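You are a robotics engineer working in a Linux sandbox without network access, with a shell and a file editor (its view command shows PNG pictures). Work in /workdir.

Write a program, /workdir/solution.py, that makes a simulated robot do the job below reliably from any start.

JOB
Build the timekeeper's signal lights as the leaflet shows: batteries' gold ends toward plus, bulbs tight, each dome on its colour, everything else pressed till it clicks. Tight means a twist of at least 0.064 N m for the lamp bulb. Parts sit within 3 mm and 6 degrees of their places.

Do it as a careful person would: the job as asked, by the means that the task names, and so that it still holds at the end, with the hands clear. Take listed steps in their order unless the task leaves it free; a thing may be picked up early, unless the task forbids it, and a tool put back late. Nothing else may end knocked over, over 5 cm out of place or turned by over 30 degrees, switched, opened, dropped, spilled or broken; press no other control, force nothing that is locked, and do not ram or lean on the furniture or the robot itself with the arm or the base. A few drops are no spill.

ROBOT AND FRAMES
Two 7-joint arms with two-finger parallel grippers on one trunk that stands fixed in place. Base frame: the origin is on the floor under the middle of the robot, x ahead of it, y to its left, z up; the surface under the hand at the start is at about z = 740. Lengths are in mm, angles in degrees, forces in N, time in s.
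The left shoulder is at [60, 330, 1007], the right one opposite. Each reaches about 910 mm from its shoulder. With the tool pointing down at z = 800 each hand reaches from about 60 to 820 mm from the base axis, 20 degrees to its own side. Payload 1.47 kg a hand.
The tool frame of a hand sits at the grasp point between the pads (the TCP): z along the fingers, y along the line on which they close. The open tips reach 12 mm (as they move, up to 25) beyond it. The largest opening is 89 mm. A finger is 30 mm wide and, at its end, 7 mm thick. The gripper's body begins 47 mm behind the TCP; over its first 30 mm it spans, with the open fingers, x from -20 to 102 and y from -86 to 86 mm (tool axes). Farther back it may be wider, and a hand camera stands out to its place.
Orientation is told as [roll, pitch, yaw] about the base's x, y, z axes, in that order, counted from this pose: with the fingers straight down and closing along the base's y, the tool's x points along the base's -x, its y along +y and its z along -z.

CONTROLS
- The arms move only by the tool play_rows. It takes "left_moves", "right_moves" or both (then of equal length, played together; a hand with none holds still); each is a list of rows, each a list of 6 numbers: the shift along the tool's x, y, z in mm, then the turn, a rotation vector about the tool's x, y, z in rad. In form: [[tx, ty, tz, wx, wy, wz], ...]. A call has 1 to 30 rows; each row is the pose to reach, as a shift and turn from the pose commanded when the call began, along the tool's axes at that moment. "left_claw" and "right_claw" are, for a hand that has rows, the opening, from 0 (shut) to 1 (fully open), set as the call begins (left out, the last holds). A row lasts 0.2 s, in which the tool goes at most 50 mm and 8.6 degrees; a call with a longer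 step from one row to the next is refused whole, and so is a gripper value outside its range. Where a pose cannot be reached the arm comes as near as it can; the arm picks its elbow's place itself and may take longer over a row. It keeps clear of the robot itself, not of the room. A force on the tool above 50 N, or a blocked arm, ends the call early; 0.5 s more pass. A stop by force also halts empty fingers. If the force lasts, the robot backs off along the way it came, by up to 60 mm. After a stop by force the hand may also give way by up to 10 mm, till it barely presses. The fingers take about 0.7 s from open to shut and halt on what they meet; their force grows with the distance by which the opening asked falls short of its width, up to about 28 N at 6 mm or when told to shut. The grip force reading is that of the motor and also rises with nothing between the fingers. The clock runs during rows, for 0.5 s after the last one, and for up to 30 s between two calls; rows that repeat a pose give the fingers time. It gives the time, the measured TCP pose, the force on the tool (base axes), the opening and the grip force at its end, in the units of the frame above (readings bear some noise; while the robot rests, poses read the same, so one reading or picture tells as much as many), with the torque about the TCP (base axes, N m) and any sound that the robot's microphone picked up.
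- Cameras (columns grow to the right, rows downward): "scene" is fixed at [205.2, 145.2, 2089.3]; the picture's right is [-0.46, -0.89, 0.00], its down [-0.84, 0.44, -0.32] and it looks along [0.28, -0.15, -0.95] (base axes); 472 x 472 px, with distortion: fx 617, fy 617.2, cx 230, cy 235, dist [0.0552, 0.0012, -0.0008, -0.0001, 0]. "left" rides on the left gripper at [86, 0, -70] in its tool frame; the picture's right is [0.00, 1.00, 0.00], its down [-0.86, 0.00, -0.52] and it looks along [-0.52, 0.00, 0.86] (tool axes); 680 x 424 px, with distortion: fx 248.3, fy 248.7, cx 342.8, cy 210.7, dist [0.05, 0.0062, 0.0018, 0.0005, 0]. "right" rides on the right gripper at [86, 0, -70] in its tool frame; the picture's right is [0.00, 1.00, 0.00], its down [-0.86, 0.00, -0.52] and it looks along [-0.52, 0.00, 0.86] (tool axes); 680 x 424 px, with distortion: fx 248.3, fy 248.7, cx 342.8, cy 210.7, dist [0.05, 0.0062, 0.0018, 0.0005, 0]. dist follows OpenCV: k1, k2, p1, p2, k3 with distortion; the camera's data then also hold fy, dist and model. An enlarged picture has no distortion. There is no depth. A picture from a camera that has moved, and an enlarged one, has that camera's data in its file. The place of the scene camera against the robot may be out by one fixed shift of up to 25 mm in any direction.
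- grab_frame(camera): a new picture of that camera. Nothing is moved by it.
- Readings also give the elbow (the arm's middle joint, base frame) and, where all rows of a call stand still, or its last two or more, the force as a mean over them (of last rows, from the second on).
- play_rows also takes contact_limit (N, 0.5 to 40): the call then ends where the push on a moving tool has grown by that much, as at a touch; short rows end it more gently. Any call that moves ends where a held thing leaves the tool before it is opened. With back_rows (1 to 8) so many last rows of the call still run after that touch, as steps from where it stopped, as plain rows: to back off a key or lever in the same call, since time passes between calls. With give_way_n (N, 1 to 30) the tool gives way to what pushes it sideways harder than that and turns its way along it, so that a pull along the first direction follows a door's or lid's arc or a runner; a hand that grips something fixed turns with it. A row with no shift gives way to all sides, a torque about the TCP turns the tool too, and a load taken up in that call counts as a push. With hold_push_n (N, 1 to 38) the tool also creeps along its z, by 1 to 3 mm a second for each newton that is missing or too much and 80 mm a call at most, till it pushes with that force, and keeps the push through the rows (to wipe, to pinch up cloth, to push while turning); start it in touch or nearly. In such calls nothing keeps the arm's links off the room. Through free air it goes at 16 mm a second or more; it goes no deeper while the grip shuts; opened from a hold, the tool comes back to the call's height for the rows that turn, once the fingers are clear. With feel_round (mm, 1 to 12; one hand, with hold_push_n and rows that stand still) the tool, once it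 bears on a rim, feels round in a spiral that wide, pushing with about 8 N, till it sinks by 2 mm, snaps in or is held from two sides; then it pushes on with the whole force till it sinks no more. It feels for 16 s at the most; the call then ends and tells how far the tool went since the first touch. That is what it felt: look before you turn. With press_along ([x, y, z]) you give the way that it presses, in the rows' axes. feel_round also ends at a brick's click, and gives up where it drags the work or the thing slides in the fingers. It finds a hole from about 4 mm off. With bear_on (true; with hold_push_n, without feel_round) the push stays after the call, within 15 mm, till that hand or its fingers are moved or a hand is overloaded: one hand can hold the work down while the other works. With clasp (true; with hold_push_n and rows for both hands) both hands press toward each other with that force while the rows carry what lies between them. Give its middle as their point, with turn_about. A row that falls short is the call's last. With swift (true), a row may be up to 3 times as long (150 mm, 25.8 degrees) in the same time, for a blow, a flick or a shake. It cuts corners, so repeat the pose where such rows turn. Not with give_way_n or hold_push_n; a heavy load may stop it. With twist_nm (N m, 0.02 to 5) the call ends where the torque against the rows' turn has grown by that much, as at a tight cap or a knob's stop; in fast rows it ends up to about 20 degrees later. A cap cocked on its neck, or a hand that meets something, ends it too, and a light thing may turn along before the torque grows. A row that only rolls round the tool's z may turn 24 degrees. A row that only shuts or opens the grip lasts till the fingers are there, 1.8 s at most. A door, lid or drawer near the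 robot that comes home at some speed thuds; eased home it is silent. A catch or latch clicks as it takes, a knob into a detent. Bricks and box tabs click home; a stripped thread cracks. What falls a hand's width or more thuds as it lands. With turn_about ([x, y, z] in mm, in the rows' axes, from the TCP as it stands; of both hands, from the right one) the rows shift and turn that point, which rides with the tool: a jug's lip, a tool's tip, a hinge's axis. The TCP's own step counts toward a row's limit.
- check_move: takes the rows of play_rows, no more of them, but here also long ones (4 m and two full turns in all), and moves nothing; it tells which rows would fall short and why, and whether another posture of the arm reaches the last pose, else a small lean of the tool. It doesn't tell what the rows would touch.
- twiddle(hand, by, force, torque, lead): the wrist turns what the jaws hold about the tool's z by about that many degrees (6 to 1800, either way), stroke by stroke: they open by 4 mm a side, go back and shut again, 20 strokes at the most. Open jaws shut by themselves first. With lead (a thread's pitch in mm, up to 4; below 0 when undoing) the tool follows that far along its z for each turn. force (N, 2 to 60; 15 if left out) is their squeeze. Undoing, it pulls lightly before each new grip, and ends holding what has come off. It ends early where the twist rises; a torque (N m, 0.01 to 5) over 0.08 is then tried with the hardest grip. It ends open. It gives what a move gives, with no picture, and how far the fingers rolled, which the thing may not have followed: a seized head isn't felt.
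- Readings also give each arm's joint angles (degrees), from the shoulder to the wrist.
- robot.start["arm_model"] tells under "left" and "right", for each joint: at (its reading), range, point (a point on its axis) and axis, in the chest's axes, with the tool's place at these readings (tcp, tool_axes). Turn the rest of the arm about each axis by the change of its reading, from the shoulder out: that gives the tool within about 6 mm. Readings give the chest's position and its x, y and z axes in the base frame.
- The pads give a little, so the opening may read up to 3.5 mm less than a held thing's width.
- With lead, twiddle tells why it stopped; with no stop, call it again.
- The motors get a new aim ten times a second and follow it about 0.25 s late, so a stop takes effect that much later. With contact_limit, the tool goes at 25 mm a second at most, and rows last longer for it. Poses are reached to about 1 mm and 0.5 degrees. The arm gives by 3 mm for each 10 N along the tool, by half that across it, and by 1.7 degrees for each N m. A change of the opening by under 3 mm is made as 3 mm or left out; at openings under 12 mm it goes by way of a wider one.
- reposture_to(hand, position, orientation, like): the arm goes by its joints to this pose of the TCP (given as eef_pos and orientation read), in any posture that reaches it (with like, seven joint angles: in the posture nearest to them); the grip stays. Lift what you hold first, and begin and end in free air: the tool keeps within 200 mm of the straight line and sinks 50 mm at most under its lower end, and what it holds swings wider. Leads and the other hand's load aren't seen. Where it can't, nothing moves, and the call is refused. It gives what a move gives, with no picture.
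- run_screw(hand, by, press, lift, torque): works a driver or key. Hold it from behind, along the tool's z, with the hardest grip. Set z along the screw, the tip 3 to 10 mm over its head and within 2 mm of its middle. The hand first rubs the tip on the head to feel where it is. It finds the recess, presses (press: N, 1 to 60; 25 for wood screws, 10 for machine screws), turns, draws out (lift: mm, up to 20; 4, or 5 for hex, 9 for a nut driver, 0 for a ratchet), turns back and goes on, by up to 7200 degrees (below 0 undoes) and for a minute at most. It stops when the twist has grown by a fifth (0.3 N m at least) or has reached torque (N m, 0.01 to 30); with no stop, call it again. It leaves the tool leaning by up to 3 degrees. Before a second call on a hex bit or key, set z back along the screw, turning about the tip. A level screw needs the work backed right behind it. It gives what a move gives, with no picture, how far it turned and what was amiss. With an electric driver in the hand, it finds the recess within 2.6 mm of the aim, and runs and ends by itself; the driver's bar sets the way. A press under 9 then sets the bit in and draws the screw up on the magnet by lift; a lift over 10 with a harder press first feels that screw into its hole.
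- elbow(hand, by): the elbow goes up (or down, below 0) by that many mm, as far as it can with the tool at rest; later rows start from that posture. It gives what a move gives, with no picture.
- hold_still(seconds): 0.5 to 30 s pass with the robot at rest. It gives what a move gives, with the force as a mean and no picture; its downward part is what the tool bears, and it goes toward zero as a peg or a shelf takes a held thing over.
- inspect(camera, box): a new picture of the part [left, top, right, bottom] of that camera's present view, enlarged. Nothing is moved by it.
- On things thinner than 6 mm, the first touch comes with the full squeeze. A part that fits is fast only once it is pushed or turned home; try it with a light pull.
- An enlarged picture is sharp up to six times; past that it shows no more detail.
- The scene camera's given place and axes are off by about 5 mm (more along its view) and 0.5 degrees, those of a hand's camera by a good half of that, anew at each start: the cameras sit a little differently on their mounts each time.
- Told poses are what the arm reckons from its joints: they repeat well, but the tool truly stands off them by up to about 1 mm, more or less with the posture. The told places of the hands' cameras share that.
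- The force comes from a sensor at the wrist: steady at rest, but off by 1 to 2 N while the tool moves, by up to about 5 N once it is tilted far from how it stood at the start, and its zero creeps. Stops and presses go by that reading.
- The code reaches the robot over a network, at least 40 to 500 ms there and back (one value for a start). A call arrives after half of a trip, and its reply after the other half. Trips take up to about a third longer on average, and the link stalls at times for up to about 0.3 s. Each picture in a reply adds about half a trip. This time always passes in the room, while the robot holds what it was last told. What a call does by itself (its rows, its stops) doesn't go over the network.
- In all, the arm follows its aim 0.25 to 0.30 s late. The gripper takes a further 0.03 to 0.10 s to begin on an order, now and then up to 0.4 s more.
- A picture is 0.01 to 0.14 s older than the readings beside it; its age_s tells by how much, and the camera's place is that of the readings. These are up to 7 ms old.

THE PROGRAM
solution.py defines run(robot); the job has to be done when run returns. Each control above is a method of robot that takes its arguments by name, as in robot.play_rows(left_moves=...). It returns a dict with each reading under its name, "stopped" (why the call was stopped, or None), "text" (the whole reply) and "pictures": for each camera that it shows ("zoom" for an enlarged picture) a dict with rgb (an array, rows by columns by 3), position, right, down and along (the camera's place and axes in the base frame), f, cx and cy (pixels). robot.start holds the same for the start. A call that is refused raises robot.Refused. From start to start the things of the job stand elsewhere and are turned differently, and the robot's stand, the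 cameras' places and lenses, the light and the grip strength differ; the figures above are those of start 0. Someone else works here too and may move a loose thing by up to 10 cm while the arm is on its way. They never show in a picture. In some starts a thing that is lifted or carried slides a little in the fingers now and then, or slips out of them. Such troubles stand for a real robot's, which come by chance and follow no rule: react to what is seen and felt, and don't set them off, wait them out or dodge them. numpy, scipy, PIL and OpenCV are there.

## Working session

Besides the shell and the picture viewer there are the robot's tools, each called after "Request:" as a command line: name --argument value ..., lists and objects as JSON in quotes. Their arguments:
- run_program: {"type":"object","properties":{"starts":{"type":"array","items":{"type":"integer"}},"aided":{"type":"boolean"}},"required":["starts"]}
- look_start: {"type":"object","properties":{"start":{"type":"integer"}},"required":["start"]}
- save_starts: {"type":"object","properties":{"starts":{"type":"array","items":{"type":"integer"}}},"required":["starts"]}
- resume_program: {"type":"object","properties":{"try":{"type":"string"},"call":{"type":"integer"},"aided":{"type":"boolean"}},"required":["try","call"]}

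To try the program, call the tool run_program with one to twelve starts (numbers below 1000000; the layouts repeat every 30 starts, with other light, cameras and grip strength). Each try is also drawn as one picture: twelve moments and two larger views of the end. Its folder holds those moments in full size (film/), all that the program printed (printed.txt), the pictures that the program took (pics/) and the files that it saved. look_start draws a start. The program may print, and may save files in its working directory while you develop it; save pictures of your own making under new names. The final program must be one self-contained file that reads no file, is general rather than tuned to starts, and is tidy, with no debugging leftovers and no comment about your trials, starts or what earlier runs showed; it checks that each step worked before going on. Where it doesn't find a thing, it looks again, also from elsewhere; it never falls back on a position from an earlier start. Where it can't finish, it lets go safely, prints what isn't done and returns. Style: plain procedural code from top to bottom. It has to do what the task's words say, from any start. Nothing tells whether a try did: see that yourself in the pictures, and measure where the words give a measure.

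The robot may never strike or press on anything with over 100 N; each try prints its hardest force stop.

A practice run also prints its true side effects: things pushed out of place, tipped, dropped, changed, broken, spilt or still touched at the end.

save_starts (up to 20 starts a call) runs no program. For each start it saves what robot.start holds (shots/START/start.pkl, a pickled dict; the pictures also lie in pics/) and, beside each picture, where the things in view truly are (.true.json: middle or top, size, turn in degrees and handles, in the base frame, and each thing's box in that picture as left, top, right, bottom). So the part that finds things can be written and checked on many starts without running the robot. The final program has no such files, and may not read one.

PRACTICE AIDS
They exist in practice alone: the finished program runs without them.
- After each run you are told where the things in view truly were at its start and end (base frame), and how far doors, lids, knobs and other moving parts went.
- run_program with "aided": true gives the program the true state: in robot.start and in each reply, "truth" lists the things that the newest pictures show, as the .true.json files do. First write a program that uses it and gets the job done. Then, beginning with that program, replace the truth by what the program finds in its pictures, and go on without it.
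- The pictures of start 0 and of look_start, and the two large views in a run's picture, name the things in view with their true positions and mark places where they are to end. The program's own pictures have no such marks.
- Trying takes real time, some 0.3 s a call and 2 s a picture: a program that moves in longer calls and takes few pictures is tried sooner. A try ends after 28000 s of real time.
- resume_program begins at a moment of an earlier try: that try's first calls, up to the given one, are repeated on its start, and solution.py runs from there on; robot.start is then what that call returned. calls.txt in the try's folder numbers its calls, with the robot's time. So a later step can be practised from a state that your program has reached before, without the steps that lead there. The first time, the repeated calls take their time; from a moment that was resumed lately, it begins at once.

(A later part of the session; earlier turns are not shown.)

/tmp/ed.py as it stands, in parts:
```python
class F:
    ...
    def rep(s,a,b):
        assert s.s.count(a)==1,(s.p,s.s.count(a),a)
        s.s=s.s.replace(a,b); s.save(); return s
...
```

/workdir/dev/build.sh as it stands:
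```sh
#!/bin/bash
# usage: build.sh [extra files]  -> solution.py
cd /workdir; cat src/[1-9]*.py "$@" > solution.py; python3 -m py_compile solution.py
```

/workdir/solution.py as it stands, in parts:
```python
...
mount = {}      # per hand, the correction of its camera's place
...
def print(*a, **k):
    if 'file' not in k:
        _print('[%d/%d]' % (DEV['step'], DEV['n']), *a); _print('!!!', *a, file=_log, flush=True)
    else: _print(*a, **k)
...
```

Request:
resume_program --try "048_start2055" --call 184 --aided true

```text
start 2055: the program ran to its end; ended at 377 s after 12 calls; force stops 0; side effects: none; picture: runs/049_start2055/film.png
truly, at the start (base frame, mm): signal case middle [573.0, -67.0, 769.0], turned -90.0 degrees; lamp reflector middle [471.0, -437.0, 748.0], turned -60.0 degrees; lamp reflector middle [448.0, -214.0, 748.0], turned 1.0 degrees; lamp reflector middle [724.0, -55.0, 748.0], turned -128.0 degrees; thick battery middle [467.0, 221.0, 753.0], turned 115.0 degrees; thick battery middle [412.0, -91.0, 753.0], turned -121.0 degrees; battery cover middle [613.0, 306.0, 756.0], turned -6.0 degrees; lamp bulb middle [349.0, -283.0, 752.0], turned -72.0 degrees; lamp bulb middle [289.0, -187.0, 752.0], turned 108.0 degrees; lamp bulb middle [694.0, -377.0, 752.0], turned 175.0 degrees; green dome middle [619.0, 220.0, 767.0], turned -31.0 degrees; amber dome middle [722.0, -206.0, 767.0], turned -17.0 degrees; red dome middle [414.0, 58.0, 767.0], turned 140.0 degrees; button cap middle [740.0, 241.0, 750.0], turned 70.0 degrees; battery rest middle [548.0, 128.0, 745.0], turned -90.0 degrees; bulb holder middle [583.0, -257.0, 750.0], turned -90.0 degrees
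truly, at the end (base frame, mm): signal case middle [573.0, -67.0, 769.0], turned -90.0 degrees; lamp reflector middle [471.0, -437.0, 748.0], turned -60.0 degrees; lamp reflector middle [606.0, 15.0, 786.0], turned -104.0 degrees; lamp reflector middle [724.0, -55.0, 748.0], turned -128.0 degrees; thick battery middle [529.0, -44.0, 793.0], turned -90.0 degrees; thick battery middle [529.0, 10.0, 793.0], turned -91.0 degrees; battery cover middle [529.0, -17.0, 795.0], turned -90.0 degrees; lamp bulb middle [694.0, -377.0, 752.0], turned 175.0 degrees; green dome middle [619.0, 220.0, 767.0], turned -31.0 degrees; amber dome middle [722.0, -206.0, 767.0], turned -17.0 degrees; red dome middle [414.0, 58.0, 767.0], turned 140.0 degrees; button cap middle [529.0, -142.0, 792.0], turned -4.0 degrees; battery rest middle [548.0, 128.0, 745.0], turned -90.0 degrees; leaflet middle [888.0, -69.0, 873.0], turned -89.0 degrees; bulb holder middle [583.0, -257.0, 750.0], turned -90.0 degrees; blue club t-shirt middle [438.0, 634.0, 781.0], its own corners (two of the hem, then the upper outer ends) [[302.0, 678.0, 742.0], [438.0, 652.0, 741.0], [352.0, 557.0, 743.0], [368.0, 713.0, 741.0]], the middle of its top edge [578.0, 625.0, 749.0], 13% lying open
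[0/184] end clock 0 real 275
[0/188] touch z -0.29649714038441743 [-1.1, -0.4, 3.3]
[0/189] push 3 z -0.3 [-1.0, -0.2, 3.7] clicks 0
[0/190] push 15 z -0.6 [-1.0, -0.5, 13.6] clicks 0
[0/191] push 27 z -0.3 [-0.4, -2.1, 22.2] clicks 0
[0/192] push 38 z 0.0 [-1.3, -0.9, 3.3] clicks 0
[0/193] push 38 z -0.8 [-12.2, -9.6, 38.7] clicks 0
[0/194] push 3 z -0.1 [0.5, -0.1, 2.8] clicks 0
[0/196] [('lamp reflector', [471.0, -437.0, 748.0]), ('lamp reflector', [606.0, 15.0, 786.0]), ('lamp reflector', [724.0, -55.0, 748.0])]
```

```bash
cd /workdir; dev/build.sh; cp solution.py dev/solution_050.py; cp -r src dev/src_ctx11b; wc -l solution.py; awk 'length>120{print FILENAME": "FNR}' solution.py; python -m pyflakes solution.py 2>&1 | head; grep -n "open(\|pickle\|truth\|import " solution.py; echo ---; grep -n "#" solution.py | grep -v "# -----" | cut -c1-170; python - <<'E'
import ast,re
s=open('/workdir/solution.py').read(); t=ast.parse(s)
names=[n.name for n in t.body if isinstance(n,(ast.FunctionDef,ast.ClassDef))]+[x.id for n in t.body if isinstance(n,ast.Assign) for x in n.targets if isinstance(x,ast.Name)]
print('unused',[n for n in names if len(re.findall(r'\b%s\b'%n,s))<2])
print('dups',[n for n in set(names) if names.count(n)>1])
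for f in ast.walk(t):
    if isinstance(f,ast.FunctionDef):
        used={n.id for n in ast.walk(f) if isinstance(n,ast.Name) and isinstance(n.ctx,ast.Load)}
        st={n.id for n in ast.walk(f) if isinstance(n,ast.Name) and isinstance(n.ctx,ast.Store)}|{a.arg for a in f.args.args}
        u=st-used-{'_'}
        if u: print(f.name,u)
E
grep -n "fit = least_squares" -A4 solution.py; grep -n "calibrate(" solution.py
```

```text
2061 solution.py
python3.13: No module named pyflakes
7:import itertools
8:import math
10:import cv2
11:import numpy as np
12:from scipy.optimize import least_squares
13:from scipy.spatial.transform import Rotation
---
26:link = {}       # the robot
27:reading = {}    # its newest readings
28:aim = {}        # per hand, the pose last commanded
29:arm = {}        # per hand, the arm's joints with all angles at zero
30:mount = {}      # per hand, the correction of its camera's place
31:balance = {}    # per hand, the gains that take out its camera's colour cast
32:held = {}       # per hand, the part that it holds and that part's pose in the tool's frame
165:# Each kind of part, about its middle, with z toward its top (a battery's: toward its gold end):
166:# its body in convex pieces, half its size, the height at which it is gripped, how far past that the finger tips
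167:# may reach (best first), how it can rest (a tilt, a roll and its middle's height; the usual way first),
168:# how it may be propped up, and the edge of the hollow in its underside, if that is what tells its ends apart.
191:# Places on the case, in its own frame: the origin lies under its middle on the floor.
197:# The leaflet's steps: each part's kind and colour, and where its middle sits in the end.
545:MIRRORED_EDGE = 0.15    # what an edge of any colour counts for on a part that looks like its background
858:        mask |= (likeness(view, "grey") > 0.35) & (likeness(view, "table") < 0.2)     # white in the shade
1076:KNOWN_EDGE = 0.3    # what an edge counts for that is hidden or belongs to something else
1178:HOVER = {"battery": 32, "cover": 42, "cap": 26, "reflector": 32, "bulb": 32, "dome": 70}    # clear over the seat
1323:        plan["cost"] += 4 * RELAY_COST      # It must be propped up in a way that the picture did not tell.
1370:SURVEYS = ((0, 230), (45, 340), (-55, 120), (-20, 460))    # how far ahead and aside the cameras go
1577:# How a held part may have slid: how far down, and by what pitch.
1639:        if pitch and end_on:    # Seen along its axis, a round part's outline tells nothing of its pitch.
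1893:        part = dict(part, colour="white")   # Its brightness tells it from the dark collar round it.
1926:            part["seat"] = None     # It is to be taken up and set in anew.
unused []
dups []
788:    fit = least_squares(misses, np.zeros(16 + 3 * len(views)), loss="soft_l1", f_scale=2)
789-    world["case"], mounts = unpack(fit.x)
790-    mount.update(mounts)
791-    return fit
792-
769:def calibrate(views):
1443:    calibrate(ring_views("left") + ring_views("right"))
```

```bash
cd /workdir; python - <<'E'
exec(open('/workdir/dev/ed.py').read())
F('src/60_case.py').rep('''    mount.update(mounts)
    return fit
''','''    mount.update(mounts)
''')
E
dev/build.sh; cp solution.py dev/solution_050.py; md5sum solution.py; sed -n 786,796p solution.py; tail -18 solution.py
```

```text
daae399369d0e5a2a45b707f9f3bb025  solution.py
        return np.concatenate(rows)

    fit = least_squares(misses, np.zeros(16 + 3 * len(views)), loss="soft_l1", f_scale=2)
    world["case"], mounts = unpack(fit.x)
    mount.update(mounts)


# ---------------------------------------------------------------- finding the parts

ON_TABLE = (20, 20, 0.3, 0.3, 0.3, 20)
PROPPED = (20, 20, 4, 6, 6, 20)
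    except (Setback, link["robot"].Refused, ValueError) as trouble:
        print("The hand could not be parked:", trouble)
        for hand in list(held):
            set_down(hand, aim[hand][0][2] - TABLE)


def run(robot):
    begin(robot)
    left_to_do = list(STEPS)
    try:
        get_bearings()
        while left_to_do:
            carry_out(*left_to_do[0])
            del left_to_do[0]
    except Exception as trouble:
        print("Stopped:", trouble)
        print("Not done:", ", ".join(step[0] for step in left_to_do))
    finish()
```

Request:
run_program --starts '[2058,2059,2060,2061,2062,2063,2064,2065,2066,2067,2068,2069]'

```text
start 2058: the program ran to its end; ended at 1166 s after 518 calls; force stops 0; side effects: none; picture: runs/050_start2058/film.png
truly, at the start (base frame, mm): signal case middle [428.0, -68.0, 769.0], turned -86.0 degrees; lamp reflector middle [688.0, -395.0, 748.0], turned -83.0 degrees; lamp reflector middle [606.0, -123.0, 748.0], turned 72.0 degrees; lamp reflector middle [740.0, -285.0, 748.0], turned -159.0 degrees; thick battery middle [703.0, 127.0, 753.0], turned -34.0 degrees; thick battery middle [596.0, -45.0, 753.0], turned 65.0 degrees; battery cover middle [527.0, 316.0, 756.0], turned -86.0 degrees; lamp bulb middle [677.0, -173.0, 752.0], turned 74.0 degrees; lamp bulb middle [597.0, -387.0, 752.0], turned -32.0 degrees; lamp bulb middle [739.0, -159.0, 752.0], turned -90.0 degrees; green dome middle [724.0, -45.0, 767.0], turned -98.0 degrees; amber dome middle [709.0, 39.0, 767.0], turned 114.0 degrees; red dome middle [792.0, 245.0, 767.0], turned 126.0 degrees; button cap middle [558.0, 35.0, 750.0], turned 96.0 degrees; battery rest middle [548.0, 128.0, 745.0], turned -90.0 degrees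; bulb holder middle [583.0, -257.0, 750.0], turned -90.0 degrees
truly, at the end (base frame, mm): signal case middle [429.0, -68.0, 769.0], turned -86.0 degrees; lamp reflector middle [469.0, -148.0, 786.0], turned 162.0 degrees; lamp reflector middle [457.0, 16.0, 786.0], turned -71.0 degrees; lamp reflector middle [463.0, -66.0, 786.0], turned 87.0 degrees; thick battery middle [379.0, 6.0, 793.0], turned -86.0 degrees; thick battery middle [383.0, -48.0, 793.0], turned -86.0 degrees; battery cover middle [381.0, -21.0, 795.0], turned 94.0 degrees; lamp bulb middle [463.0, -65.0, 809.0], turned -7.0 degrees; lamp bulb middle [469.0, -147.0, 809.0], turned 24.0 degrees; green dome middle [457.0, 17.0, 812.0], turned 5.0 degrees; amber dome middle [463.0, -65.0, 812.0], turned -119.0 degrees; red dome middle [469.0, -147.0, 812.0], turned -107.0 degrees; button cap middle [390.0, -146.0, 792.0], turned 112.0 degrees; blue club t-shirt middle [438.0, 634.0, 781.0], its own corners (two of the hem, then the upper outer ends) [[302.0, 678.0, 742.0], [438.0, 652.0, 741.0], [352.0, 557.0, 743.0], [368.0, 713.0, 741.0]], the middle of its top edge [578.0, 625.0, 749.0], 13% lying open

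start 2059: the program ran to its end; ended at 1156 s after 496 calls; force stops 0; side effects: none; picture: runs/050_start2059/film.png
truly, at the start (base frame, mm): signal case middle [573.0, 33.0, 769.0], turned -90.0 degrees; lamp reflector middle [428.0, 24.0, 748.0], turned 71.0 degrees; lamp reflector middle [370.0, -229.0, 748.0], turned -105.0 degrees; lamp reflector middle [630.0, -279.0, 748.0], turned -170.0 degrees; thick battery middle [439.0, 165.0, 753.0], turned -37.0 degrees; thick battery middle [583.0, 330.0, 753.0], turned -137.0 degrees; battery cover middle [709.0, 256.0, 756.0], turned 25.0 degrees; lamp bulb middle [438.0, -244.0, 752.0], turned 130.0 degrees; lamp bulb middle [400.0, -135.0, 752.0], turned -25.0 degrees; lamp bulb middle [722.0, 56.0, 752.0], turned -79.0 degrees; green dome middle [710.0, -26.0, 767.0], turned 32.0 degrees; amber dome middle [729.0, -149.0, 767.0], turned -120.0 degrees; red dome middle [726.0, 147.0, 767.0], turned -31.0 degrees; button cap middle [380.0, 233.0, 750.0], turned 157.0 degrees; battery rest middle [548.0, 228.0, 745.0], turned -90.0 degrees; bulb holder middle [583.0, -157.0, 750.0], turned -90.0 degrees
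truly, at the end (base frame, mm): signal case middle [573.0, 33.0, 769.0], turned -90.0 degrees; lamp reflector middle [608.0, 115.0, 786.0], turned 147.0 degrees; lamp reflector middle [607.0, 32.0, 786.0], turned 73.0 degrees; thick battery middle [529.0, 110.0, 793.0], turned -90.0 degrees; thick battery middle [529.0, 56.0, 793.0], turned -90.0 degrees; battery cover middle [529.0, 83.0, 795.0], turned -90.0 degrees; lamp bulb middle [607.0, -49.0, 809.0], turned -146.0 degrees; lamp bulb middle [607.0, 33.0, 809.0], turned -115.0 degrees; green dome middle [607.0, 115.0, 812.0], turned 59.0 degrees; amber dome middle [607.0, 33.0, 812.0], turned -53.0 degrees; red dome middle [607.0, -49.0, 812.0], turned -136.0 degrees; button cap middle [529.0, -42.0, 792.0], turned 76.0 degrees; blue club t-shirt middle [438.0, 734.0, 781.0], its own corners (two of the hem, then the upper outer ends) [[302.0, 778.0, 742.0], [438.0, 753.0, 741.0], [352.0, 657.0, 743.0], [368.0, 813.0, 741.0]], the middle of its top edge [578.0, 725.0, 749.0], 13% lying open

start 2060: the program ran to its end; ended at 1229 s after 500 calls; force stops 0; side effects: none; picture: runs/050_start2060/film.png
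truly, at the start (base frame, mm): signal case middle [580.0, 89.0, 769.0], turned -92.0 degrees; lamp reflector middle [717.0, -52.0, 748.0], turned -69.0 degrees; lamp reflector middle [396.0, -3.0, 748.0], turned -57.0 degrees; lamp reflector middle [469.0, -180.0, 748.0], turned -104.0 degrees; thick battery middle [445.0, 99.0, 753.0], turned 137.0 degrees; thick battery middle [389.0, 309.0, 753.0], turned 49.0 degrees; battery cover middle [655.0, 396.0, 756.0], turned -163.0 degrees; lamp bulb middle [570.0, -197.0, 752.0], turned -113.0 degrees; lamp bulb middle [332.0, -93.0, 752.0], turned 114.0 degrees; lamp bulb middle [724.0, -192.0, 752.0], turned -23.0 degrees; green dome middle [665.0, 295.0, 767.0], turned 176.0 degrees; amber dome middle [725.0, 46.0, 767.0], turned 137.0 degrees; red dome middle [626.0, 483.0, 767.0], turned 5.0 degrees; button cap middle [360.0, 163.0, 750.0], turned 112.0 degrees; bulb holder middle [583.0, -107.0, 750.0], turned -90.0 degrees; battery rest middle [548.0, 278.0, 745.0], turned -90.0 degrees
truly, at the end (base frame, mm): signal case middle [580.0, 89.0, 769.0], turned -92.0 degrees; lamp reflector middle [612.0, 5.0, 786.0], turned 63.0 degrees; thick battery middle [538.0, 167.0, 793.0], turned -92.0 degrees; battery cover middle [537.0, 140.0, 795.0], turned 88.0 degrees; lamp bulb middle [612.0, 6.0, 809.0], turned -144.0 degrees; green dome middle [616.0, 170.0, 812.0], turned 24.0 degrees; amber dome middle [614.0, 88.0, 812.0], turned 81.0 degrees; red dome middle [612.0, 6.0, 812.0], turned -107.0 degrees; button cap middle [534.0, 15.0, 792.0], turned 107.0 degrees; blue club t-shirt middle [438.0, 784.0, 781.0], its own corners (two of the hem, then the upper outer ends) [[302.0, 828.0, 742.0], [438.0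, 802.0, 741.0], [352.0, 707.0, 743.0], [368.0, 863.0, 741.0]], the middle of its top edge [578.0, 775.0, 749.0], 13% lying open

start 2061: the program ran to its end; ended at 1036 s after 529 calls; force stops 0; side effects: none; picture: runs/050_start2061/film.png
truly, at the start (base frame, mm): signal case middle [670.0, 121.0, 769.0], turned -88.0 degrees; lamp reflector middle [598.0, -256.0, 748.0], turned -83.0 degrees; lamp reflector middle [852.0, -126.0, 748.0], turned -35.0 degrees; lamp reflector middle [544.0, -15.0, 748.0], turned -73.0 degrees; thick battery middle [674.0, 449.0, 753.0], turned 111.0 degrees; thick battery middle [821.0, 128.0, 753.0], turned -55.0 degrees; battery cover middle [790.0, 320.0, 756.0], turned -159.0 degrees; lamp bulb middle [540.0, 173.0, 752.0], turned -104.0 degrees; lamp bulb middle [472.0, 118.0, 752.0], turned 118.0 degrees; lamp bulb middle [485.0, -80.0, 752.0], turned -3.0 degrees; green dome middle [763.0, 438.0, 767.0], turned 161.0 degrees; amber dome middle [415.0, 7.0, 767.0], turned -62.0 degrees; red dome middle [454.0, 279.0, 767.0], turned 80.0 degrees; button cap middle [552.0, 342.0, 750.0], turned 15.0 degrees; battery rest middle [648.0, 328.0, 745.0], turned -90.0 degrees; bulb holder middle [683.0, -57.0, 750.0], turned -90.0 degrees
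truly, at the end (base frame, mm): signal case middle [669.0, 121.0, 769.0], turned -88.0 degrees; lamp reflector middle [703.0, 122.0, 786.0], turned -64.0 degrees; lamp reflector middle [706.0, 39.0, 786.0], turned -119.0 degrees; lamp reflector middle [701.0, 203.0, 786.0], turned -132.0 degrees; thick battery middle [623.0, 197.0, 793.0], turned -88.0 degrees; thick battery middle [625.0, 142.0, 793.0], turned -88.0 degrees; battery cover middle [624.0, 170.0, 795.0], turned -88.0 degrees; lamp bulb middle [705.0, 40.0, 809.0], turned 106.0 degrees; lamp bulb middle [701.0, 204.0, 809.0], turned -178.0 degrees; lamp bulb middle [703.0, 122.0, 809.0], turned 174.0 degrees; green dome middle [701.0, 204.0, 812.0], turned 67.0 degrees; amber dome middle [703.0, 122.0, 812.0], turned -118.0 degrees; red dome middle [705.0, 40.0, 812.0], turned -134.0 degrees; button cap middle [627.0, 45.0, 792.0], turned -105.0 degrees

start 2062: the program ran to its end; ended at 969 s after 501 calls; force stops 0; side effects: none; picture: runs/050_start2062/film.png
truly, at the start (base frame, mm): signal case middle [573.0, -67.0, 769.0], turned -90.0 degrees; lamp reflector middle [416.0, -311.0, 748.0], turned 14.0 degrees; lamp reflector middle [571.0, -385.0, 748.0], turned -58.0 degrees; lamp reflector middle [443.0, -224.0, 748.0], turned 12.0 degrees; thick battery middle [530.0, 143.0, 758.0], turned -83.0 degrees; thick battery middle [689.0, -32.0, 753.0], turned -105.0 degrees; battery cover middle [728.0, 297.0, 756.0], turned 11.0 degrees; lamp bulb middle [720.0, -109.0, 752.0], turned 173.0 degrees; lamp bulb middle [770.0, -306.0, 752.0], turned 46.0 degrees; lamp bulb middle [347.0, -250.0, 752.0], turned -93.0 degrees; green dome middle [435.0, -127.0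, 767.0], turned 170.0 degrees; amber dome middle [741.0, -206.0, 767.0], turned 27.0 degrees; red dome middle [742.0, 92.0, 767.0], turned 5.0 degrees; button cap middle [663.0, 175.0, 750.0], turned -27.0 degrees; battery rest middle [498.0, 166.0, 745.0], turned -88.0 degrees; bulb holder middle [583.0, -257.0, 750.0], turned -90.0 degrees
truly, at the end (base frame, mm): signal case middle [573.0, -67.0, 769.0], turned -90.0 degrees; lamp reflector middle [607.0, -150.0, 786.0], turned -135.0 degrees; lamp reflector middle [608.0, -68.0, 786.0], turned -130.0 degrees; lamp reflector middle [607.0, 14.0, 786.0], turned -136.0 degrees; thick battery middle [529.0, -45.0, 793.0], turned -90.0 degrees; thick battery middle [529.0, 10.0, 793.0], turned -90.0 degrees; battery cover middle [529.0, -17.0, 795.0], turned -90.0 degrees; lamp bulb middle [607.0, -149.0, 809.0], turned -170.0 degrees; lamp bulb middle [607.0, 15.0, 809.0], turned -143.0 degrees; lamp bulb middle [607.0, -67.0, 809.0], turned -141.0 degrees; green dome middle [607.0, 15.0, 812.0], turned 58.0 degrees; amber dome middle [607.0, -67.0, 812.0], turned -45.0 degrees; red dome middle [607.0, -149.0, 812.0], turned -165.0 degrees; button cap middle [529.0, -142.0, 792.0], turned -175.0 degrees; blue club t-shirt middle [438.0, 634.0, 781.0], its own corners (two of the hem, then the upper outer ends) [[302.0, 678.0, 742.0], [438.0, 652.0, 741.0], [352.0, 557.0, 743.0], [368.0, 713.0, 741.0]], the middle of its top edge [578.0, 625.0, 749.0], 13% lying open

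start 2063: the program ran to its end; ended at 892 s after 456 calls; force stops 0; side effects: none; picture: runs/050_start2063/film.png
truly, at the start (base frame, mm): signal case middle [586.0, 70.0, 769.0], turned -87.0 degrees; lamp reflector middle [421.0, -219.0, 748.0], turned -56.0 degrees; lamp reflector middle [353.0, -79.0, 748.0], turned -165.0 degrees; lamp reflector middle [538.0, -316.0, 748.0], turned 110.0 degrees; thick battery middle [486.0, 431.0, 753.0], turned 2.0 degrees; thick battery middle [680.0, 298.0, 753.0], turned -116.0 degrees; battery cover middle [629.0, 452.0, 756.0], turned 102.0 degrees; lamp bulb middle [507.0, -185.0, 752.0], turned -77.0 degrees; lamp bulb middle [407.0, 122.0, 752.0], turned 52.0 degrees; lamp bulb middle [709.0, -219.0, 752.0], turned 15.0 degrees; green dome middle [742.0, 70.0, 767.0], turned -75.0 degrees; amber dome middle [593.0, -187.0, 767.0], turned -14.0 degrees; red dome middle [744.0, 209.0, 773.0], turned -168.0 degrees; button cap middle [746.0, 327.0, 750.0], turned -41.0 degrees; bulb holder middle [583.0, -107.0, 750.0], turned -90.0 degrees; battery rest middle [548.0, 278.0, 745.0], turned -90.0 degrees
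truly, at the end (base frame, mm): signal case middle [586.0, 70.0, 769.0], turned -87.0 degrees; lamp reflector middle [625.0, -10.0, 786.0], turned -158.0 degrees; lamp reflector middle [616.0, 154.0, 786.0], turned -163.0 degrees; lamp reflector middle [620.0, 71.0, 786.0], turned -91.0 degrees; thick battery middle [538.0, 144.0, 793.0], turned -86.0 degrees; thick battery middle [541.0, 90.0, 793.0], turned -87.0 degrees; battery cover middle [539.0, 117.0, 795.0], turned 93.0 degrees; lamp bulb middle [620.0, 72.0, 809.0], turned -139.0 degrees; lamp bulb middle [615.0, 154.0, 809.0], turned -78.0 degrees; lamp bulb middle [625.0, -10.0, 809.0], turned -149.0 degrees; green dome middle [615.0, 154.0, 812.0], turned 63.0 degrees; amber dome middle [620.0, 72.0, 812.0], turned -117.0 degrees; red dome middle [625.0, -10.0, 812.0], turned 131.0 degrees; button cap middle [547.0, -8.0, 792.0], turned -112.0 degrees; blue club t-shirt middle [438.0, 784.0, 781.0], its own corners (two of the hem, then the upper outer ends) [[302.0, 828.0, 742.0], [438.0, 802.0, 741.0], [352.0, 707.0, 743.0], [368.0, 863.0, 741.0]], the middle of its top edge [578.0, 775.0, 749.0], 13% lying open

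start 2064: the program ran to its end; ended at 951 s after 470 calls; force stops 0; side effects: none; picture: runs/050_start2064/film.png
truly, at the start (base frame, mm): signal case middle [573.0, -67.0, 769.0], turned -90.0 degrees; lamp reflector middle [728.0, -129.0, 748.0], turned -130.0 degrees; lamp reflector middle [444.0, -166.0, 748.0], turned 14.0 degrees; lamp reflector middle [529.0, -347.0, 748.0], turned -122.0 degrees; thick battery middle [306.0, 52.0, 753.0], turned -50.0 degrees; thick battery middle [428.0, -33.0, 753.0], turned -2.0 degrees; battery cover middle [684.0, 293.0, 756.0], turned -26.0 degrees; lamp bulb middle [722.0, -248.0, 752.0], turned -40.0 degrees; lamp bulb middle [390.0, -103.0, 752.0], turned 12.0 degrees; lamp bulb middle [374.0, -166.0, 752.0], turned 97.0 degrees; green dome middle [701.0, 137.0, 767.0], turned 81.0 degrees; amber dome middle [731.0, -325.0, 767.0], turned -18.0 degrees; red dome middle [730.0, 0.0, 767.0], turned 123.0 degrees; button cap middle [429.0, 174.0, 750.0], turned -7.0 degrees; bulb holder middle [583.0, -257.0, 750.0], turned -90.0 degrees; battery rest middle [548.0, 128.0, 745.0], turned -90.0 degrees
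truly, at the end (base frame, mm): signal case middle [573.0, -67.0, 769.0], turned -90.0 degrees; lamp reflector middle [607.0, -67.0, 786.0], turned -143.0 degrees; lamp reflector middle [607.0, -150.0, 786.0], turned 134.0 degrees; lamp reflector middle [607.0, 15.0, 786.0], turned 75.0 degrees; thick battery middle [529.0, -44.0, 793.0], turned -90.0 degrees; thick battery middle [529.0, 10.0, 793.0], turned -90.0 degrees; battery cover middle [529.0, -17.0, 795.0], turned -90.0 degrees; lamp bulb middle [607.0, 15.0, 809.0], turned 131.0 degrees; lamp bulb middle [607.0, -67.0, 809.0], turned -125.0 degrees; lamp bulb middle [607.0, -149.0, 809.0], turned -128.0 degrees; green dome middle [607.0, 15.0, 812.0], turned 60.0 degrees; amber dome middle [607.0, -67.0, 812.0], turned -90.0 degrees; red dome middle [607.0, -149.0, 812.0], turned 180.0 degrees; button cap middle [529.0, -142.0, 792.0], turned -132.0 degrees; blue club t-shirt middle [438.0, 634.0, 781.0], its own corners (two of the hem, then the upper outer ends) [[302.0, 678.0, 742.0], [438.0, 653.0, 741.0], [352.0, 557.0, 743.0], [368.0, 713.0, 741.0]], the middle of its top edge [578.0, 625.0, 749.0], 13% lying open

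start 2065: the program ran to its end; ended at 1009 s after 502 calls; force stops 0; side effects: none; picture: runs/050_start2065/film.png
truly, at the start (base frame, mm): signal case middle [576.0, 30.0, 769.0], turned -90.0 degrees; lamp reflector middle [336.0, -151.0, 748.0], turned 118.0 degrees; lamp reflector middle [604.0, -236.0, 748.0], turned -5.0 degrees; lamp reflector middle [727.0, -255.0, 748.0], turned -121.0 degrees; thick battery middle [743.0, 349.0, 753.0], turned 41.0 degrees; thick battery middle [405.0, 18.0, 753.0], turned 122.0 degrees; battery cover middle [609.0, 346.0, 756.0], turned 99.0 degrees; lamp bulb middle [451.0, -168.0, 752.0], turned -1.0 degrees; lamp bulb middle [410.0, -94.0, 752.0], turned 94.0 degrees; lamp bulb middle [611.0, -334.0, 752.0], turned -58.0 degrees; green dome middle [745.0, 232.0, 767.0], turned 6.0 degrees; amber dome middle [718.0, -153.0, 767.0], turned -96.0 degrees; red dome middle [715.0, 46.0, 767.0], turned -20.0 degrees; button cap middle [476.0, 298.0, 750.0], turned 97.0 degrees; bulb holder middle [583.0, -157.0, 750.0], turned -90.0 degrees; battery rest middle [548.0, 228.0, 745.0], turned -90.0 degrees
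truly, at the end (base frame, mm): signal case middle [576.0, 30.0, 769.0], turned -90.0 degrees; lamp reflector middle [610.0, -52.0, 786.0], turned -164.0 degrees; lamp reflector middle [610.0, 112.0, 786.0], turned 14.0 degrees; lamp reflector middle [610.0, 30.0, 786.0], turned -179.0 degrees; thick battery middle [532.0, 107.0, 793.0], turned -90.0 degrees; battery cover middle [532.0, 80.0, 795.0], turned -90.0 degrees; lamp bulb middle [610.0, -52.0, 809.0], turned -127.0 degrees; lamp bulb middle [610.0, 112.0, 809.0], turned 172.0 degrees; lamp bulb middle [610.0, 30.0, 809.0], turned -142.0 degrees; green dome middle [610.0, 112.0, 812.0], turned 45.0 degrees; amber dome middle [610.0, 30.0, 812.0], turned -67.0 degrees; red dome middle [610.0, -52.0, 812.0], turned -55.0 degrees; button cap middle [532.0, -45.0, 792.0], turned -97.0 degrees

start 2066: the program ran to its end; ended at 1046 s after 506 calls; force stops 0; side effects: none; picture: runs/050_start2066/film.png
truly, at the start (base frame, mm): signal case middle [573.0, -67.0, 769.0], turned -90.0 degrees; lamp reflector middle [547.0, -342.0, 748.0], turned -35.0 degrees; lamp reflector middle [399.0, -78.0, 748.0], turned -118.0 degrees; lamp reflector middle [403.0, -368.0, 748.0], turned -116.0 degrees; thick battery middle [507.0, 302.0, 753.0], turned 59.0 degrees; thick battery middle [419.0, 168.0, 753.0], turned 58.0 degrees; battery cover middle [657.0, 252.0, 756.0], turned 69.0 degrees; lamp bulb middle [731.0, -387.0, 752.0], turned 164.0 degrees; lamp bulb middle [722.0, -145.0, 752.0], turned -24.0 degrees; lamp bulb middle [632.0, -354.0, 752.0], turned 179.0 degrees; green dome middle [704.0, -75.0, 773.0], turned 175.0 degrees; amber dome middle [734.0, -249.0, 767.0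], turned 46.0 degrees; red dome middle [729.0, 48.0, 767.0], turned 36.0 degrees; button cap middle [422.0, 0.0, 750.0], turned -125.0 degrees; bulb holder middle [583.0, -257.0, 750.0], turned -90.0 degrees; battery rest middle [548.0, 128.0, 745.0], turned -90.0 degrees
truly, at the end (base frame, mm): signal case middle [573.0, -67.0, 769.0], turned -90.0 degrees; lamp reflector middle [607.0, -68.0, 786.0], turned -77.0 degrees; lamp reflector middle [607.0, 14.0, 786.0], turned -134.0 degrees; lamp reflector middle [607.0, -150.0, 786.0], turned 76.0 degrees; thick battery middle [529.0, 10.0, 793.0], turned -90.0 degrees; thick battery middle [529.0, -45.0, 793.0], turned -91.0 degrees; battery cover middle [529.0, -17.0, 795.0], turned 90.0 degrees; lamp bulb middle [607.0, -67.0, 809.0], turned -128.0 degrees; lamp bulb middle [607.0, -149.0, 809.0], turned 30.0 degrees; lamp bulb middle [607.0, 15.0, 809.0], turned -142.0 degrees; green dome middle [607.0, 15.0, 812.0], turned -48.0 degrees; amber dome middle [607.0, -67.0, 812.0], turned -158.0 degrees; red dome middle [607.0, -149.0, 812.0], turned -150.0 degrees; button cap middle [529.0, -142.0, 792.0], turned -127.0 degrees; blue club t-shirt middle [438.0, 634.0, 781.0], its own corners (two of the hem, then the upper outer ends) [[302.0, 678.0, 742.0], [438.0, 652.0, 741.0], [352.0, 557.0, 743.0], [368.0, 713.0, 741.0]], the middle of its top edge [578.0, 625.0, 749.0], 13% lying open
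Setback: the battery is not between the fingers

start 2067: the program ran to its end; ended at 1044 s after 503 calls; force stops 0; side effects: none; picture: runs/050_start2067/film.png
truly, at the start (base frame, mm): signal case middle [573.0, 33.0, 769.0], turned -90.0 degrees; lamp reflector middle [507.0, -258.0, 748.0], turned 144.0 degrees; lamp reflector middle [788.0, -247.0, 748.0], turned 58.0 degrees; lamp reflector middle [636.0, -269.0, 748.0], turned 129.0 degrees; thick battery middle [554.0, 332.0, 753.0], turned -102.0 degrees; thick battery middle [703.0, 117.0, 753.0], turned -139.0 degrees; battery cover middle [754.0, 337.0, 756.0], turned -133.0 degrees; lamp bulb middle [618.0, -348.0, 752.0], turned 152.0 degrees; lamp bulb middle [417.0, -229.0, 752.0], turned 26.0 degrees; lamp bulb middle [719.0, -9.0, 752.0], turned 132.0 degrees; green dome middle [411.0, 43.0, 767.0], turned -64.0 degrees; amber dome middle [424.0, -128.0, 767.0], turned -115.0 degrees; red dome middle [726.0, -152.0, 767.0], turned -81.0 degrees; button cap middle [357.0, 185.0, 750.0], turned -67.0 degrees; battery rest middle [548.0, 228.0, 745.0], turned -90.0 degrees; bulb holder middle [583.0, -157.0, 750.0], turned -90.0 degrees
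truly, at the end (base frame, mm): signal case middle [572.0, 32.0, 769.0], turned -90.0 degrees; lamp reflector middle [607.0, 115.0, 786.0], turned -125.0 degrees; lamp reflector middle [607.0, -49.0, 786.0], turned 74.0 degrees; lamp reflector middle [607.0, 32.0, 786.0], turned 53.0 degrees; thick battery middle [528.0, 55.0, 793.0], turned -90.0 degrees; thick battery middle [529.0, 110.0, 793.0], turned -90.0 degrees; battery cover middle [529.0, 83.0, 795.0], turned 90.0 degrees; lamp bulb middle [607.0, 114.0, 809.0], turned -127.0 degrees; lamp bulb middle [606.0, 32.0, 809.0], turned -109.0 degrees; green dome middle [607.0, 114.0, 812.0], turned -60.0 degrees; amber dome middle [606.0, 32.0, 812.0], turned -105.0 degrees; red dome middle [606.0, -50.0, 812.0], turned -139.0 degrees; button cap middle [528.0, -42.0, 792.0], turned 79.0 degrees; blue club t-shirt middle [438.0, 734.0, 781.0], its own corners (two of the hem, then the upper outer ends) [[302.0, 778.0, 742.0], [438.0, 752.0, 741.0], [352.0, 657.0, 743.0], [368.0, 813.0, 741.0]], the middle of its top edge [578.0, 725.0, 749.0], 13% lying open

start 2068: the program ran to its end; ended at 1023 s after 516 calls; force stops 0; side effects: none; picture: runs/050_start2068/film.png
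truly, at the start (base frame, mm): signal case middle [523.0, 64.0, 769.0], turned -8.0 degrees; lamp reflector middle [417.0, -158.0, 748.0], turned 12.0 degrees; lamp reflector middle [524.0, -81.0, 748.0], turned -60.0 degrees; lamp reflector middle [668.0, -321.0, 748.0], turned -20.0 degrees; thick battery middle [505.0, 228.0, 756.0], turned -169.0 degrees; thick battery middle [395.0, 344.0, 753.0], turned -38.0 degrees; battery cover middle [516.0, 430.0, 756.0], turned -18.0 degrees; lamp bulb middle [727.0, -74.0, 752.0], turned 151.0 degrees; lamp bulb middle [539.0, -373.0, 752.0], turned 94.0 degrees; lamp bulb middle [629.0, -240.0, 752.0], turned -177.0 degrees; green dome middle [721.0, 21.0, 767.0], turned -31.0 degrees; amber dome middle [757.0, -213.0, 767.0], turned -37.0 degrees; red dome middle [729.0, 145.0, 767.0], turned 60.0 degrees; button cap middle [728.0, 313.0, 750.0], turned -82.0 degrees; bulb holder middle [583.0, -157.0, 750.0], turned -90.0 degrees; battery rest middle [579.0, 216.0, 745.0], turned -90.0 degrees
truly, at the end (base frame, mm): signal case middle [523.0, 64.0, 769.0], turned -8.0 degrees; lamp reflector middle [448.0, 110.0, 786.0], turned -128.0 degrees; lamp reflector middle [609.0, 85.0, 786.0], turned -159.0 degrees; lamp reflector middle [529.0, 97.0, 786.0], turned -123.0 degrees; thick battery middle [495.0, 23.0, 793.0], turned -8.0 degrees; thick battery middle [441.0, 31.0, 793.0], turned -8.0 degrees; battery cover middle [468.0, 27.0, 795.0], turned -9.0 degrees; lamp bulb middle [610.0, 85.0, 809.0], turned -71.0 degrees; lamp bulb middle [447.0, 109.0, 809.0], turned -122.0 degrees; lamp bulb middle [528.0, 97.0, 809.0], turned -45.0 degrees; green dome middle [447.0, 109.0, 812.0], turned 84.0 degrees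; amber dome middle [528.0, 97.0, 812.0], turned -38.0 degrees; red dome middle [610.0, 85.0, 812.0], turned 51.0 degrees; button cap middle [591.0, 9.0, 792.0], turned 16.0 degrees; blue club t-shirt middle [438.0, 734.0, 781.0], its own corners (two of the hem, then the upper outer ends) [[302.0, 778.0, 742.0], [438.0, 752.0, 741.0], [352.0, 657.0, 743.0], [368.0, 813.0, 741.0]], the middle of its top edge [578.0, 725.0, 749.0], 13% lying open

start 2069: the program ran to its end; ended at 1284 s after 578 calls; force stops 0; side effects: none; picture: runs/050_start2069/film.png
truly, at the start (base frame, mm): signal case middle [580.0, 49.0, 769.0], turned 1.0 degrees; lamp reflector middle [806.0, -25.0, 748.0], turned -167.0 degrees; lamp reflector middle [578.0, -233.0, 748.0], turned 164.0 degrees; lamp reflector middle [667.0, -180.0, 748.0], turned -173.0 degrees; thick battery middle [607.0, 346.0, 753.0], turned -10.0 degrees; thick battery middle [488.0, 265.0, 753.0], turned -36.0 degrees; battery cover middle [578.0, 181.0, 756.0], turned -9.0 degrees; lamp bulb middle [732.0, -257.0, 752.0], turned -161.0 degrees; lamp bulb middle [476.0, -200.0, 752.0], turned 107.0 degrees; lamp bulb middle [482.0, -103.0, 752.0], turned 7.0 degrees; green dome middle [765.0, 290.0, 767.0], turned 159.0 degrees; amber dome middle [829.0, -193.0, 767.0], turned -166.0 degrees; red dome middle [774.0, 144.0, 767.0], turned -108.0 degrees; button cap middle [693.0, 402.0, 750.0], turned 29.0 degrees; battery rest middle [598.0, 278.0, 745.0], turned -90.0 degrees; bulb holder middle [633.0, -107.0, 750.0], turned -90.0 degrees
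truly, at the end (base frame, mm): signal case middle [580.0, 49.0, 769.0], turned 1.0 degrees; lamp reflector middle [662.0, 84.0, 786.0], turned 74.0 degrees; lamp reflector middle [498.0, 82.0, 786.0], turned -30.0 degrees; lamp reflector middle [580.0, 83.0, 786.0], turned 100.0 degrees; thick battery middle [503.0, 4.0, 793.0], turned 1.0 degrees; thick battery middle [558.0, 5.0, 793.0], turned 1.0 degrees; battery cover middle [531.0, 4.0, 795.0], turned 1.0 degrees; lamp bulb middle [661.0, 84.0, 809.0], turned 164.0 degrees; lamp bulb middle [497.0, 82.0, 809.0], turned -129.0 degrees; lamp bulb middle [579.0, 83.0, 809.0], turned 55.0 degrees; green dome middle [497.0, 82.0, 812.0], turned -81.0 degrees; amber dome middle [579.0, 83.0, 812.0], turned -53.0 degrees; red dome middle [661.0, 84.0, 812.0], turned 91.0 degrees; button cap middle [656.0, 6.0, 792.0], turned 49.0 degrees; blue club t-shirt middle [488.0, 784.0, 781.0], its own corners (two of the hem, then the upper outer ends) [[352.0, 828.0, 742.0], [488.0, 802.0, 741.0], [402.0, 707.0, 743.0], [418.0, 863.0, 741.0]], the middle of its top edge [628.0, 775.0, 749.0], 13% lying open
Setback: the reflector is not between the fingers
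```

```bash
cd /workdir; md5sum solution.py runs/050_start2058/solution.py; ls runs/050_start2060/film; cat runs/050*/printed.txt; cat > /tmp/t.py <<'E'
import glob,cv2,numpy as np
ims=[]
for r in sorted(glob.glob('/workdir/runs/050_*')):
    f=cv2.imread(r+'/film.png'); im=f[400:600,1020:1220]
    F=sorted(glob.glob(r+'/film/*'))
    F=[x for x in F if cv2.imread(x) is not None and cv2.imread(x).shape[0]==cv2.imread(x).shape[1]]
    im=cv2.resize(cv2.imread(F[-1]) if F else im,(380,380),interpolation=cv2.INTER_AREA)
    cv2.putText(im,r[-4:],(4,18),0,0.6,(0,255,255),2); ims.append(im)
cv2.imwrite('/tmp/end050.png',np.vstack([np.hstack(ims[i:i+4]) for i in (0,4,8)]))
E
python /tmp/t.py; for r in runs/050*; do echo $r twiddles $(grep -c twiddle $r/calls.txt); done; ls runs/050_start2060/pics | wc -l; grep -n twiddle runs/050_start2060/calls.txt; ls runs/050_start2060/pics | tail -5
```

```text
daae399369d0e5a2a45b707f9f3bb025  solution.py
daae399369d0e5a2a45b707f9f3bb025  runs/050_start2058/solution.py
00_0s.png
01_58s.png
02_97s.png
03_144s.png
04_206s.png
05_257s.png
06_360s.png
07_450s.png
08_663s.png
09_975s.png
10_1090s.png
11_1229s.png
Setback: the battery is not between the fingers
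Setback: the reflector is not between the fingers
runs/050_start2058 twiddles 3
runs/050_start2059 twiddles 3
runs/050_start2060 twiddles 3
runs/050_start2061 twiddles 3
runs/050_start2062 twiddles 3
runs/050_start2063 twiddles 3
runs/050_start2064 twiddles 3
runs/050_start2065 twiddles 3
runs/050_start2066 twiddles 3
runs/050_start2067 twiddles 3
runs/050_start2068 twiddles 3
runs/050_start2069 twiddles 3
246
266:266 627.8 s twiddle
304:304 749.7 s twiddle
342:342 876.4 s twiddle
534_zoom.png
541_zoom.json
541_zoom.png
542_zoom.json
542_zoom.png
```

View /tmp/end050.png

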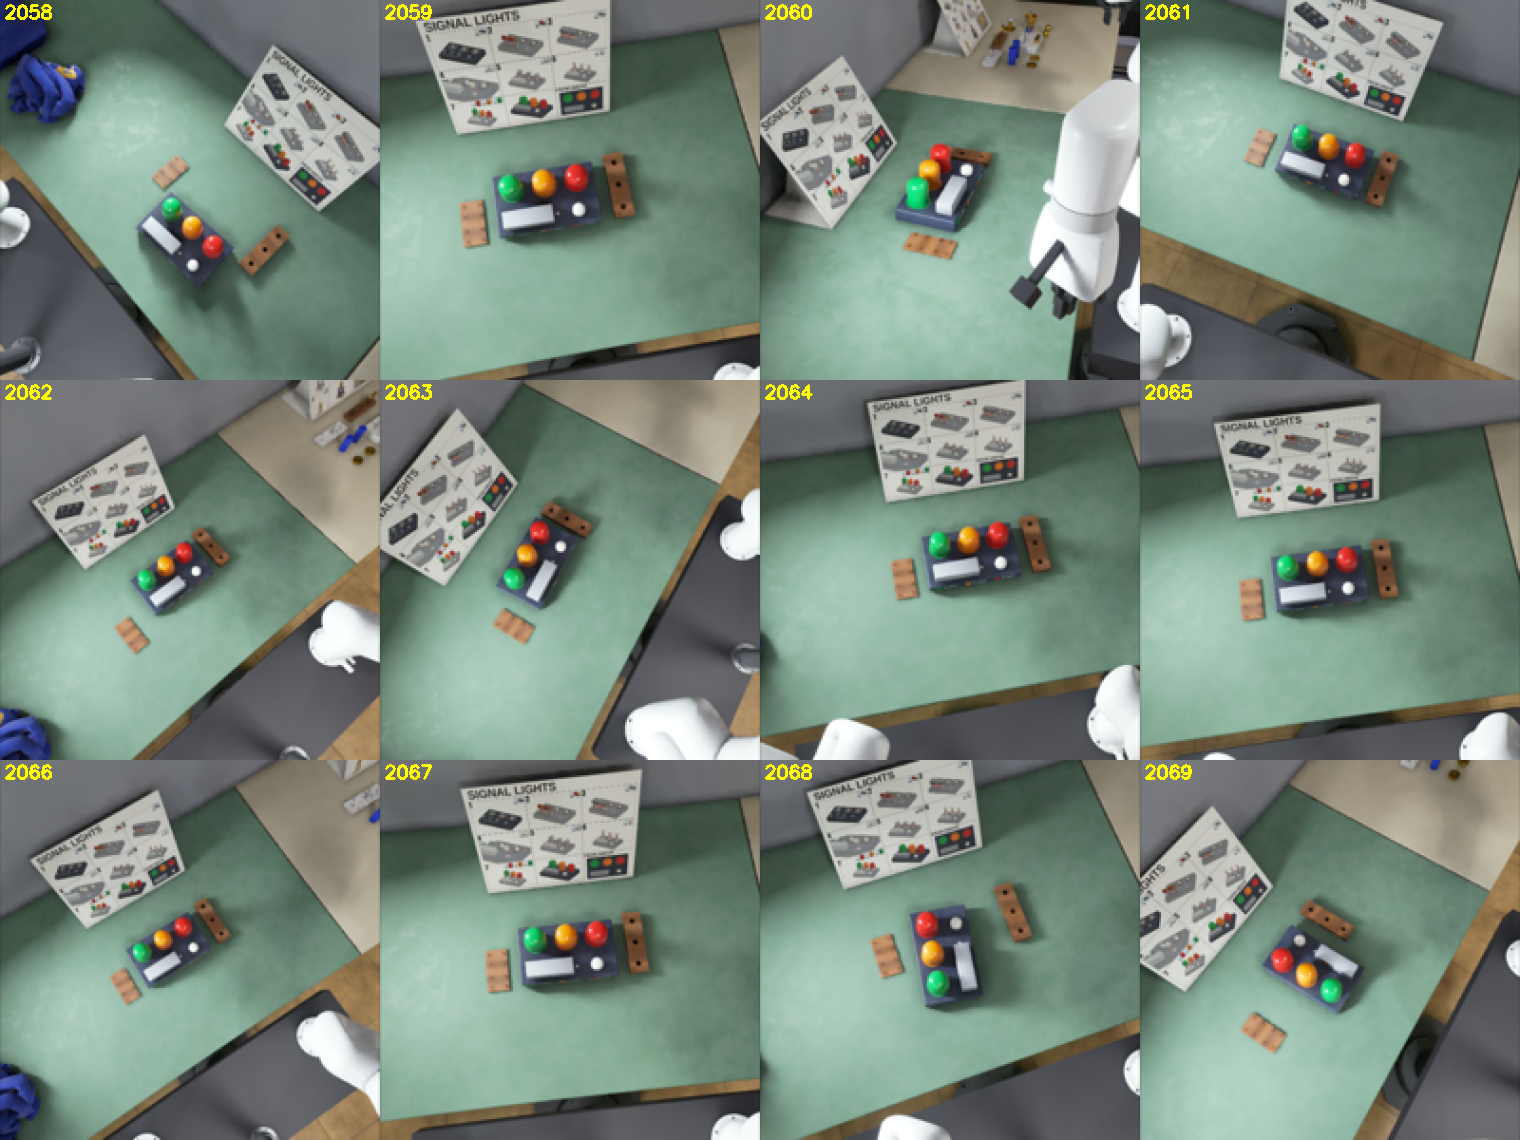

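```bash
cd /workdir; cat runs/050_start2060/pics/542_zoom.json | head -c 600; echo; grep -c inspect runs/050_start2060/calls.txt; ls runs/050_start2060/pics/*_zoom.png | wc -l; cat > /tmp/t.py <<'E'
import glob,cv2,numpy as np,json,re
rows=[]
for s in (2058,2059,2060,2065,2067):
    r='/workdir/runs/050_start%d'%s
    C=[l.split() for l in open(r+'/calls.txt')]
    Z=sorted(glob.glob(r+'/pics/*_zoom.png'),key=lambda f:int(f.split('/')[-1].split('_')[0]))
    insp=[i for i,c in enumerate(C) if c[3]=='inspect']; tw=[i for i,c in enumerate(C) if c[3]=='twiddle']
    k=[j for j,i in enumerate(insp) if i<tw[-1]][-2]
    k2=[j for j,i in enumerate(insp) if i>tw[-1]]
    pick=[Z[j] for j in (k,)]+[Z[j] for j in range(25,37,3)]
    print(s,len(Z),len(insp))
    row=[]
    for f in pick:
        im=cv2.resize(cv2.imread(f),(320,200),interpolation=cv2.INTER_AREA); cv2.putText(im,'%d %s'%(s,f.split('/')[-1][:3]),(4,16),0,0.5,(0,255,255),1); row.append(im)
    rows.append(np.hstack(row))
cv2.imwrite('/tmp/hid.png',np.vstack(rows))
E
python /tmp/t.py
```

```text
{"position": [591.0, -78.4, 989.3], "right": [-0.9665, 0.2565, 0.0017], "down": [0.2198, 0.8244, 0.5216], "along": [0.1325, 0.5045, -0.8532], "f": 719.7, "cx": 350.7, "cy": 269.7, "age_s": 0.033}
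120
120
2058 125 125
2059 118 118
2060 120 120
2065 120 120
2067 122 122
```

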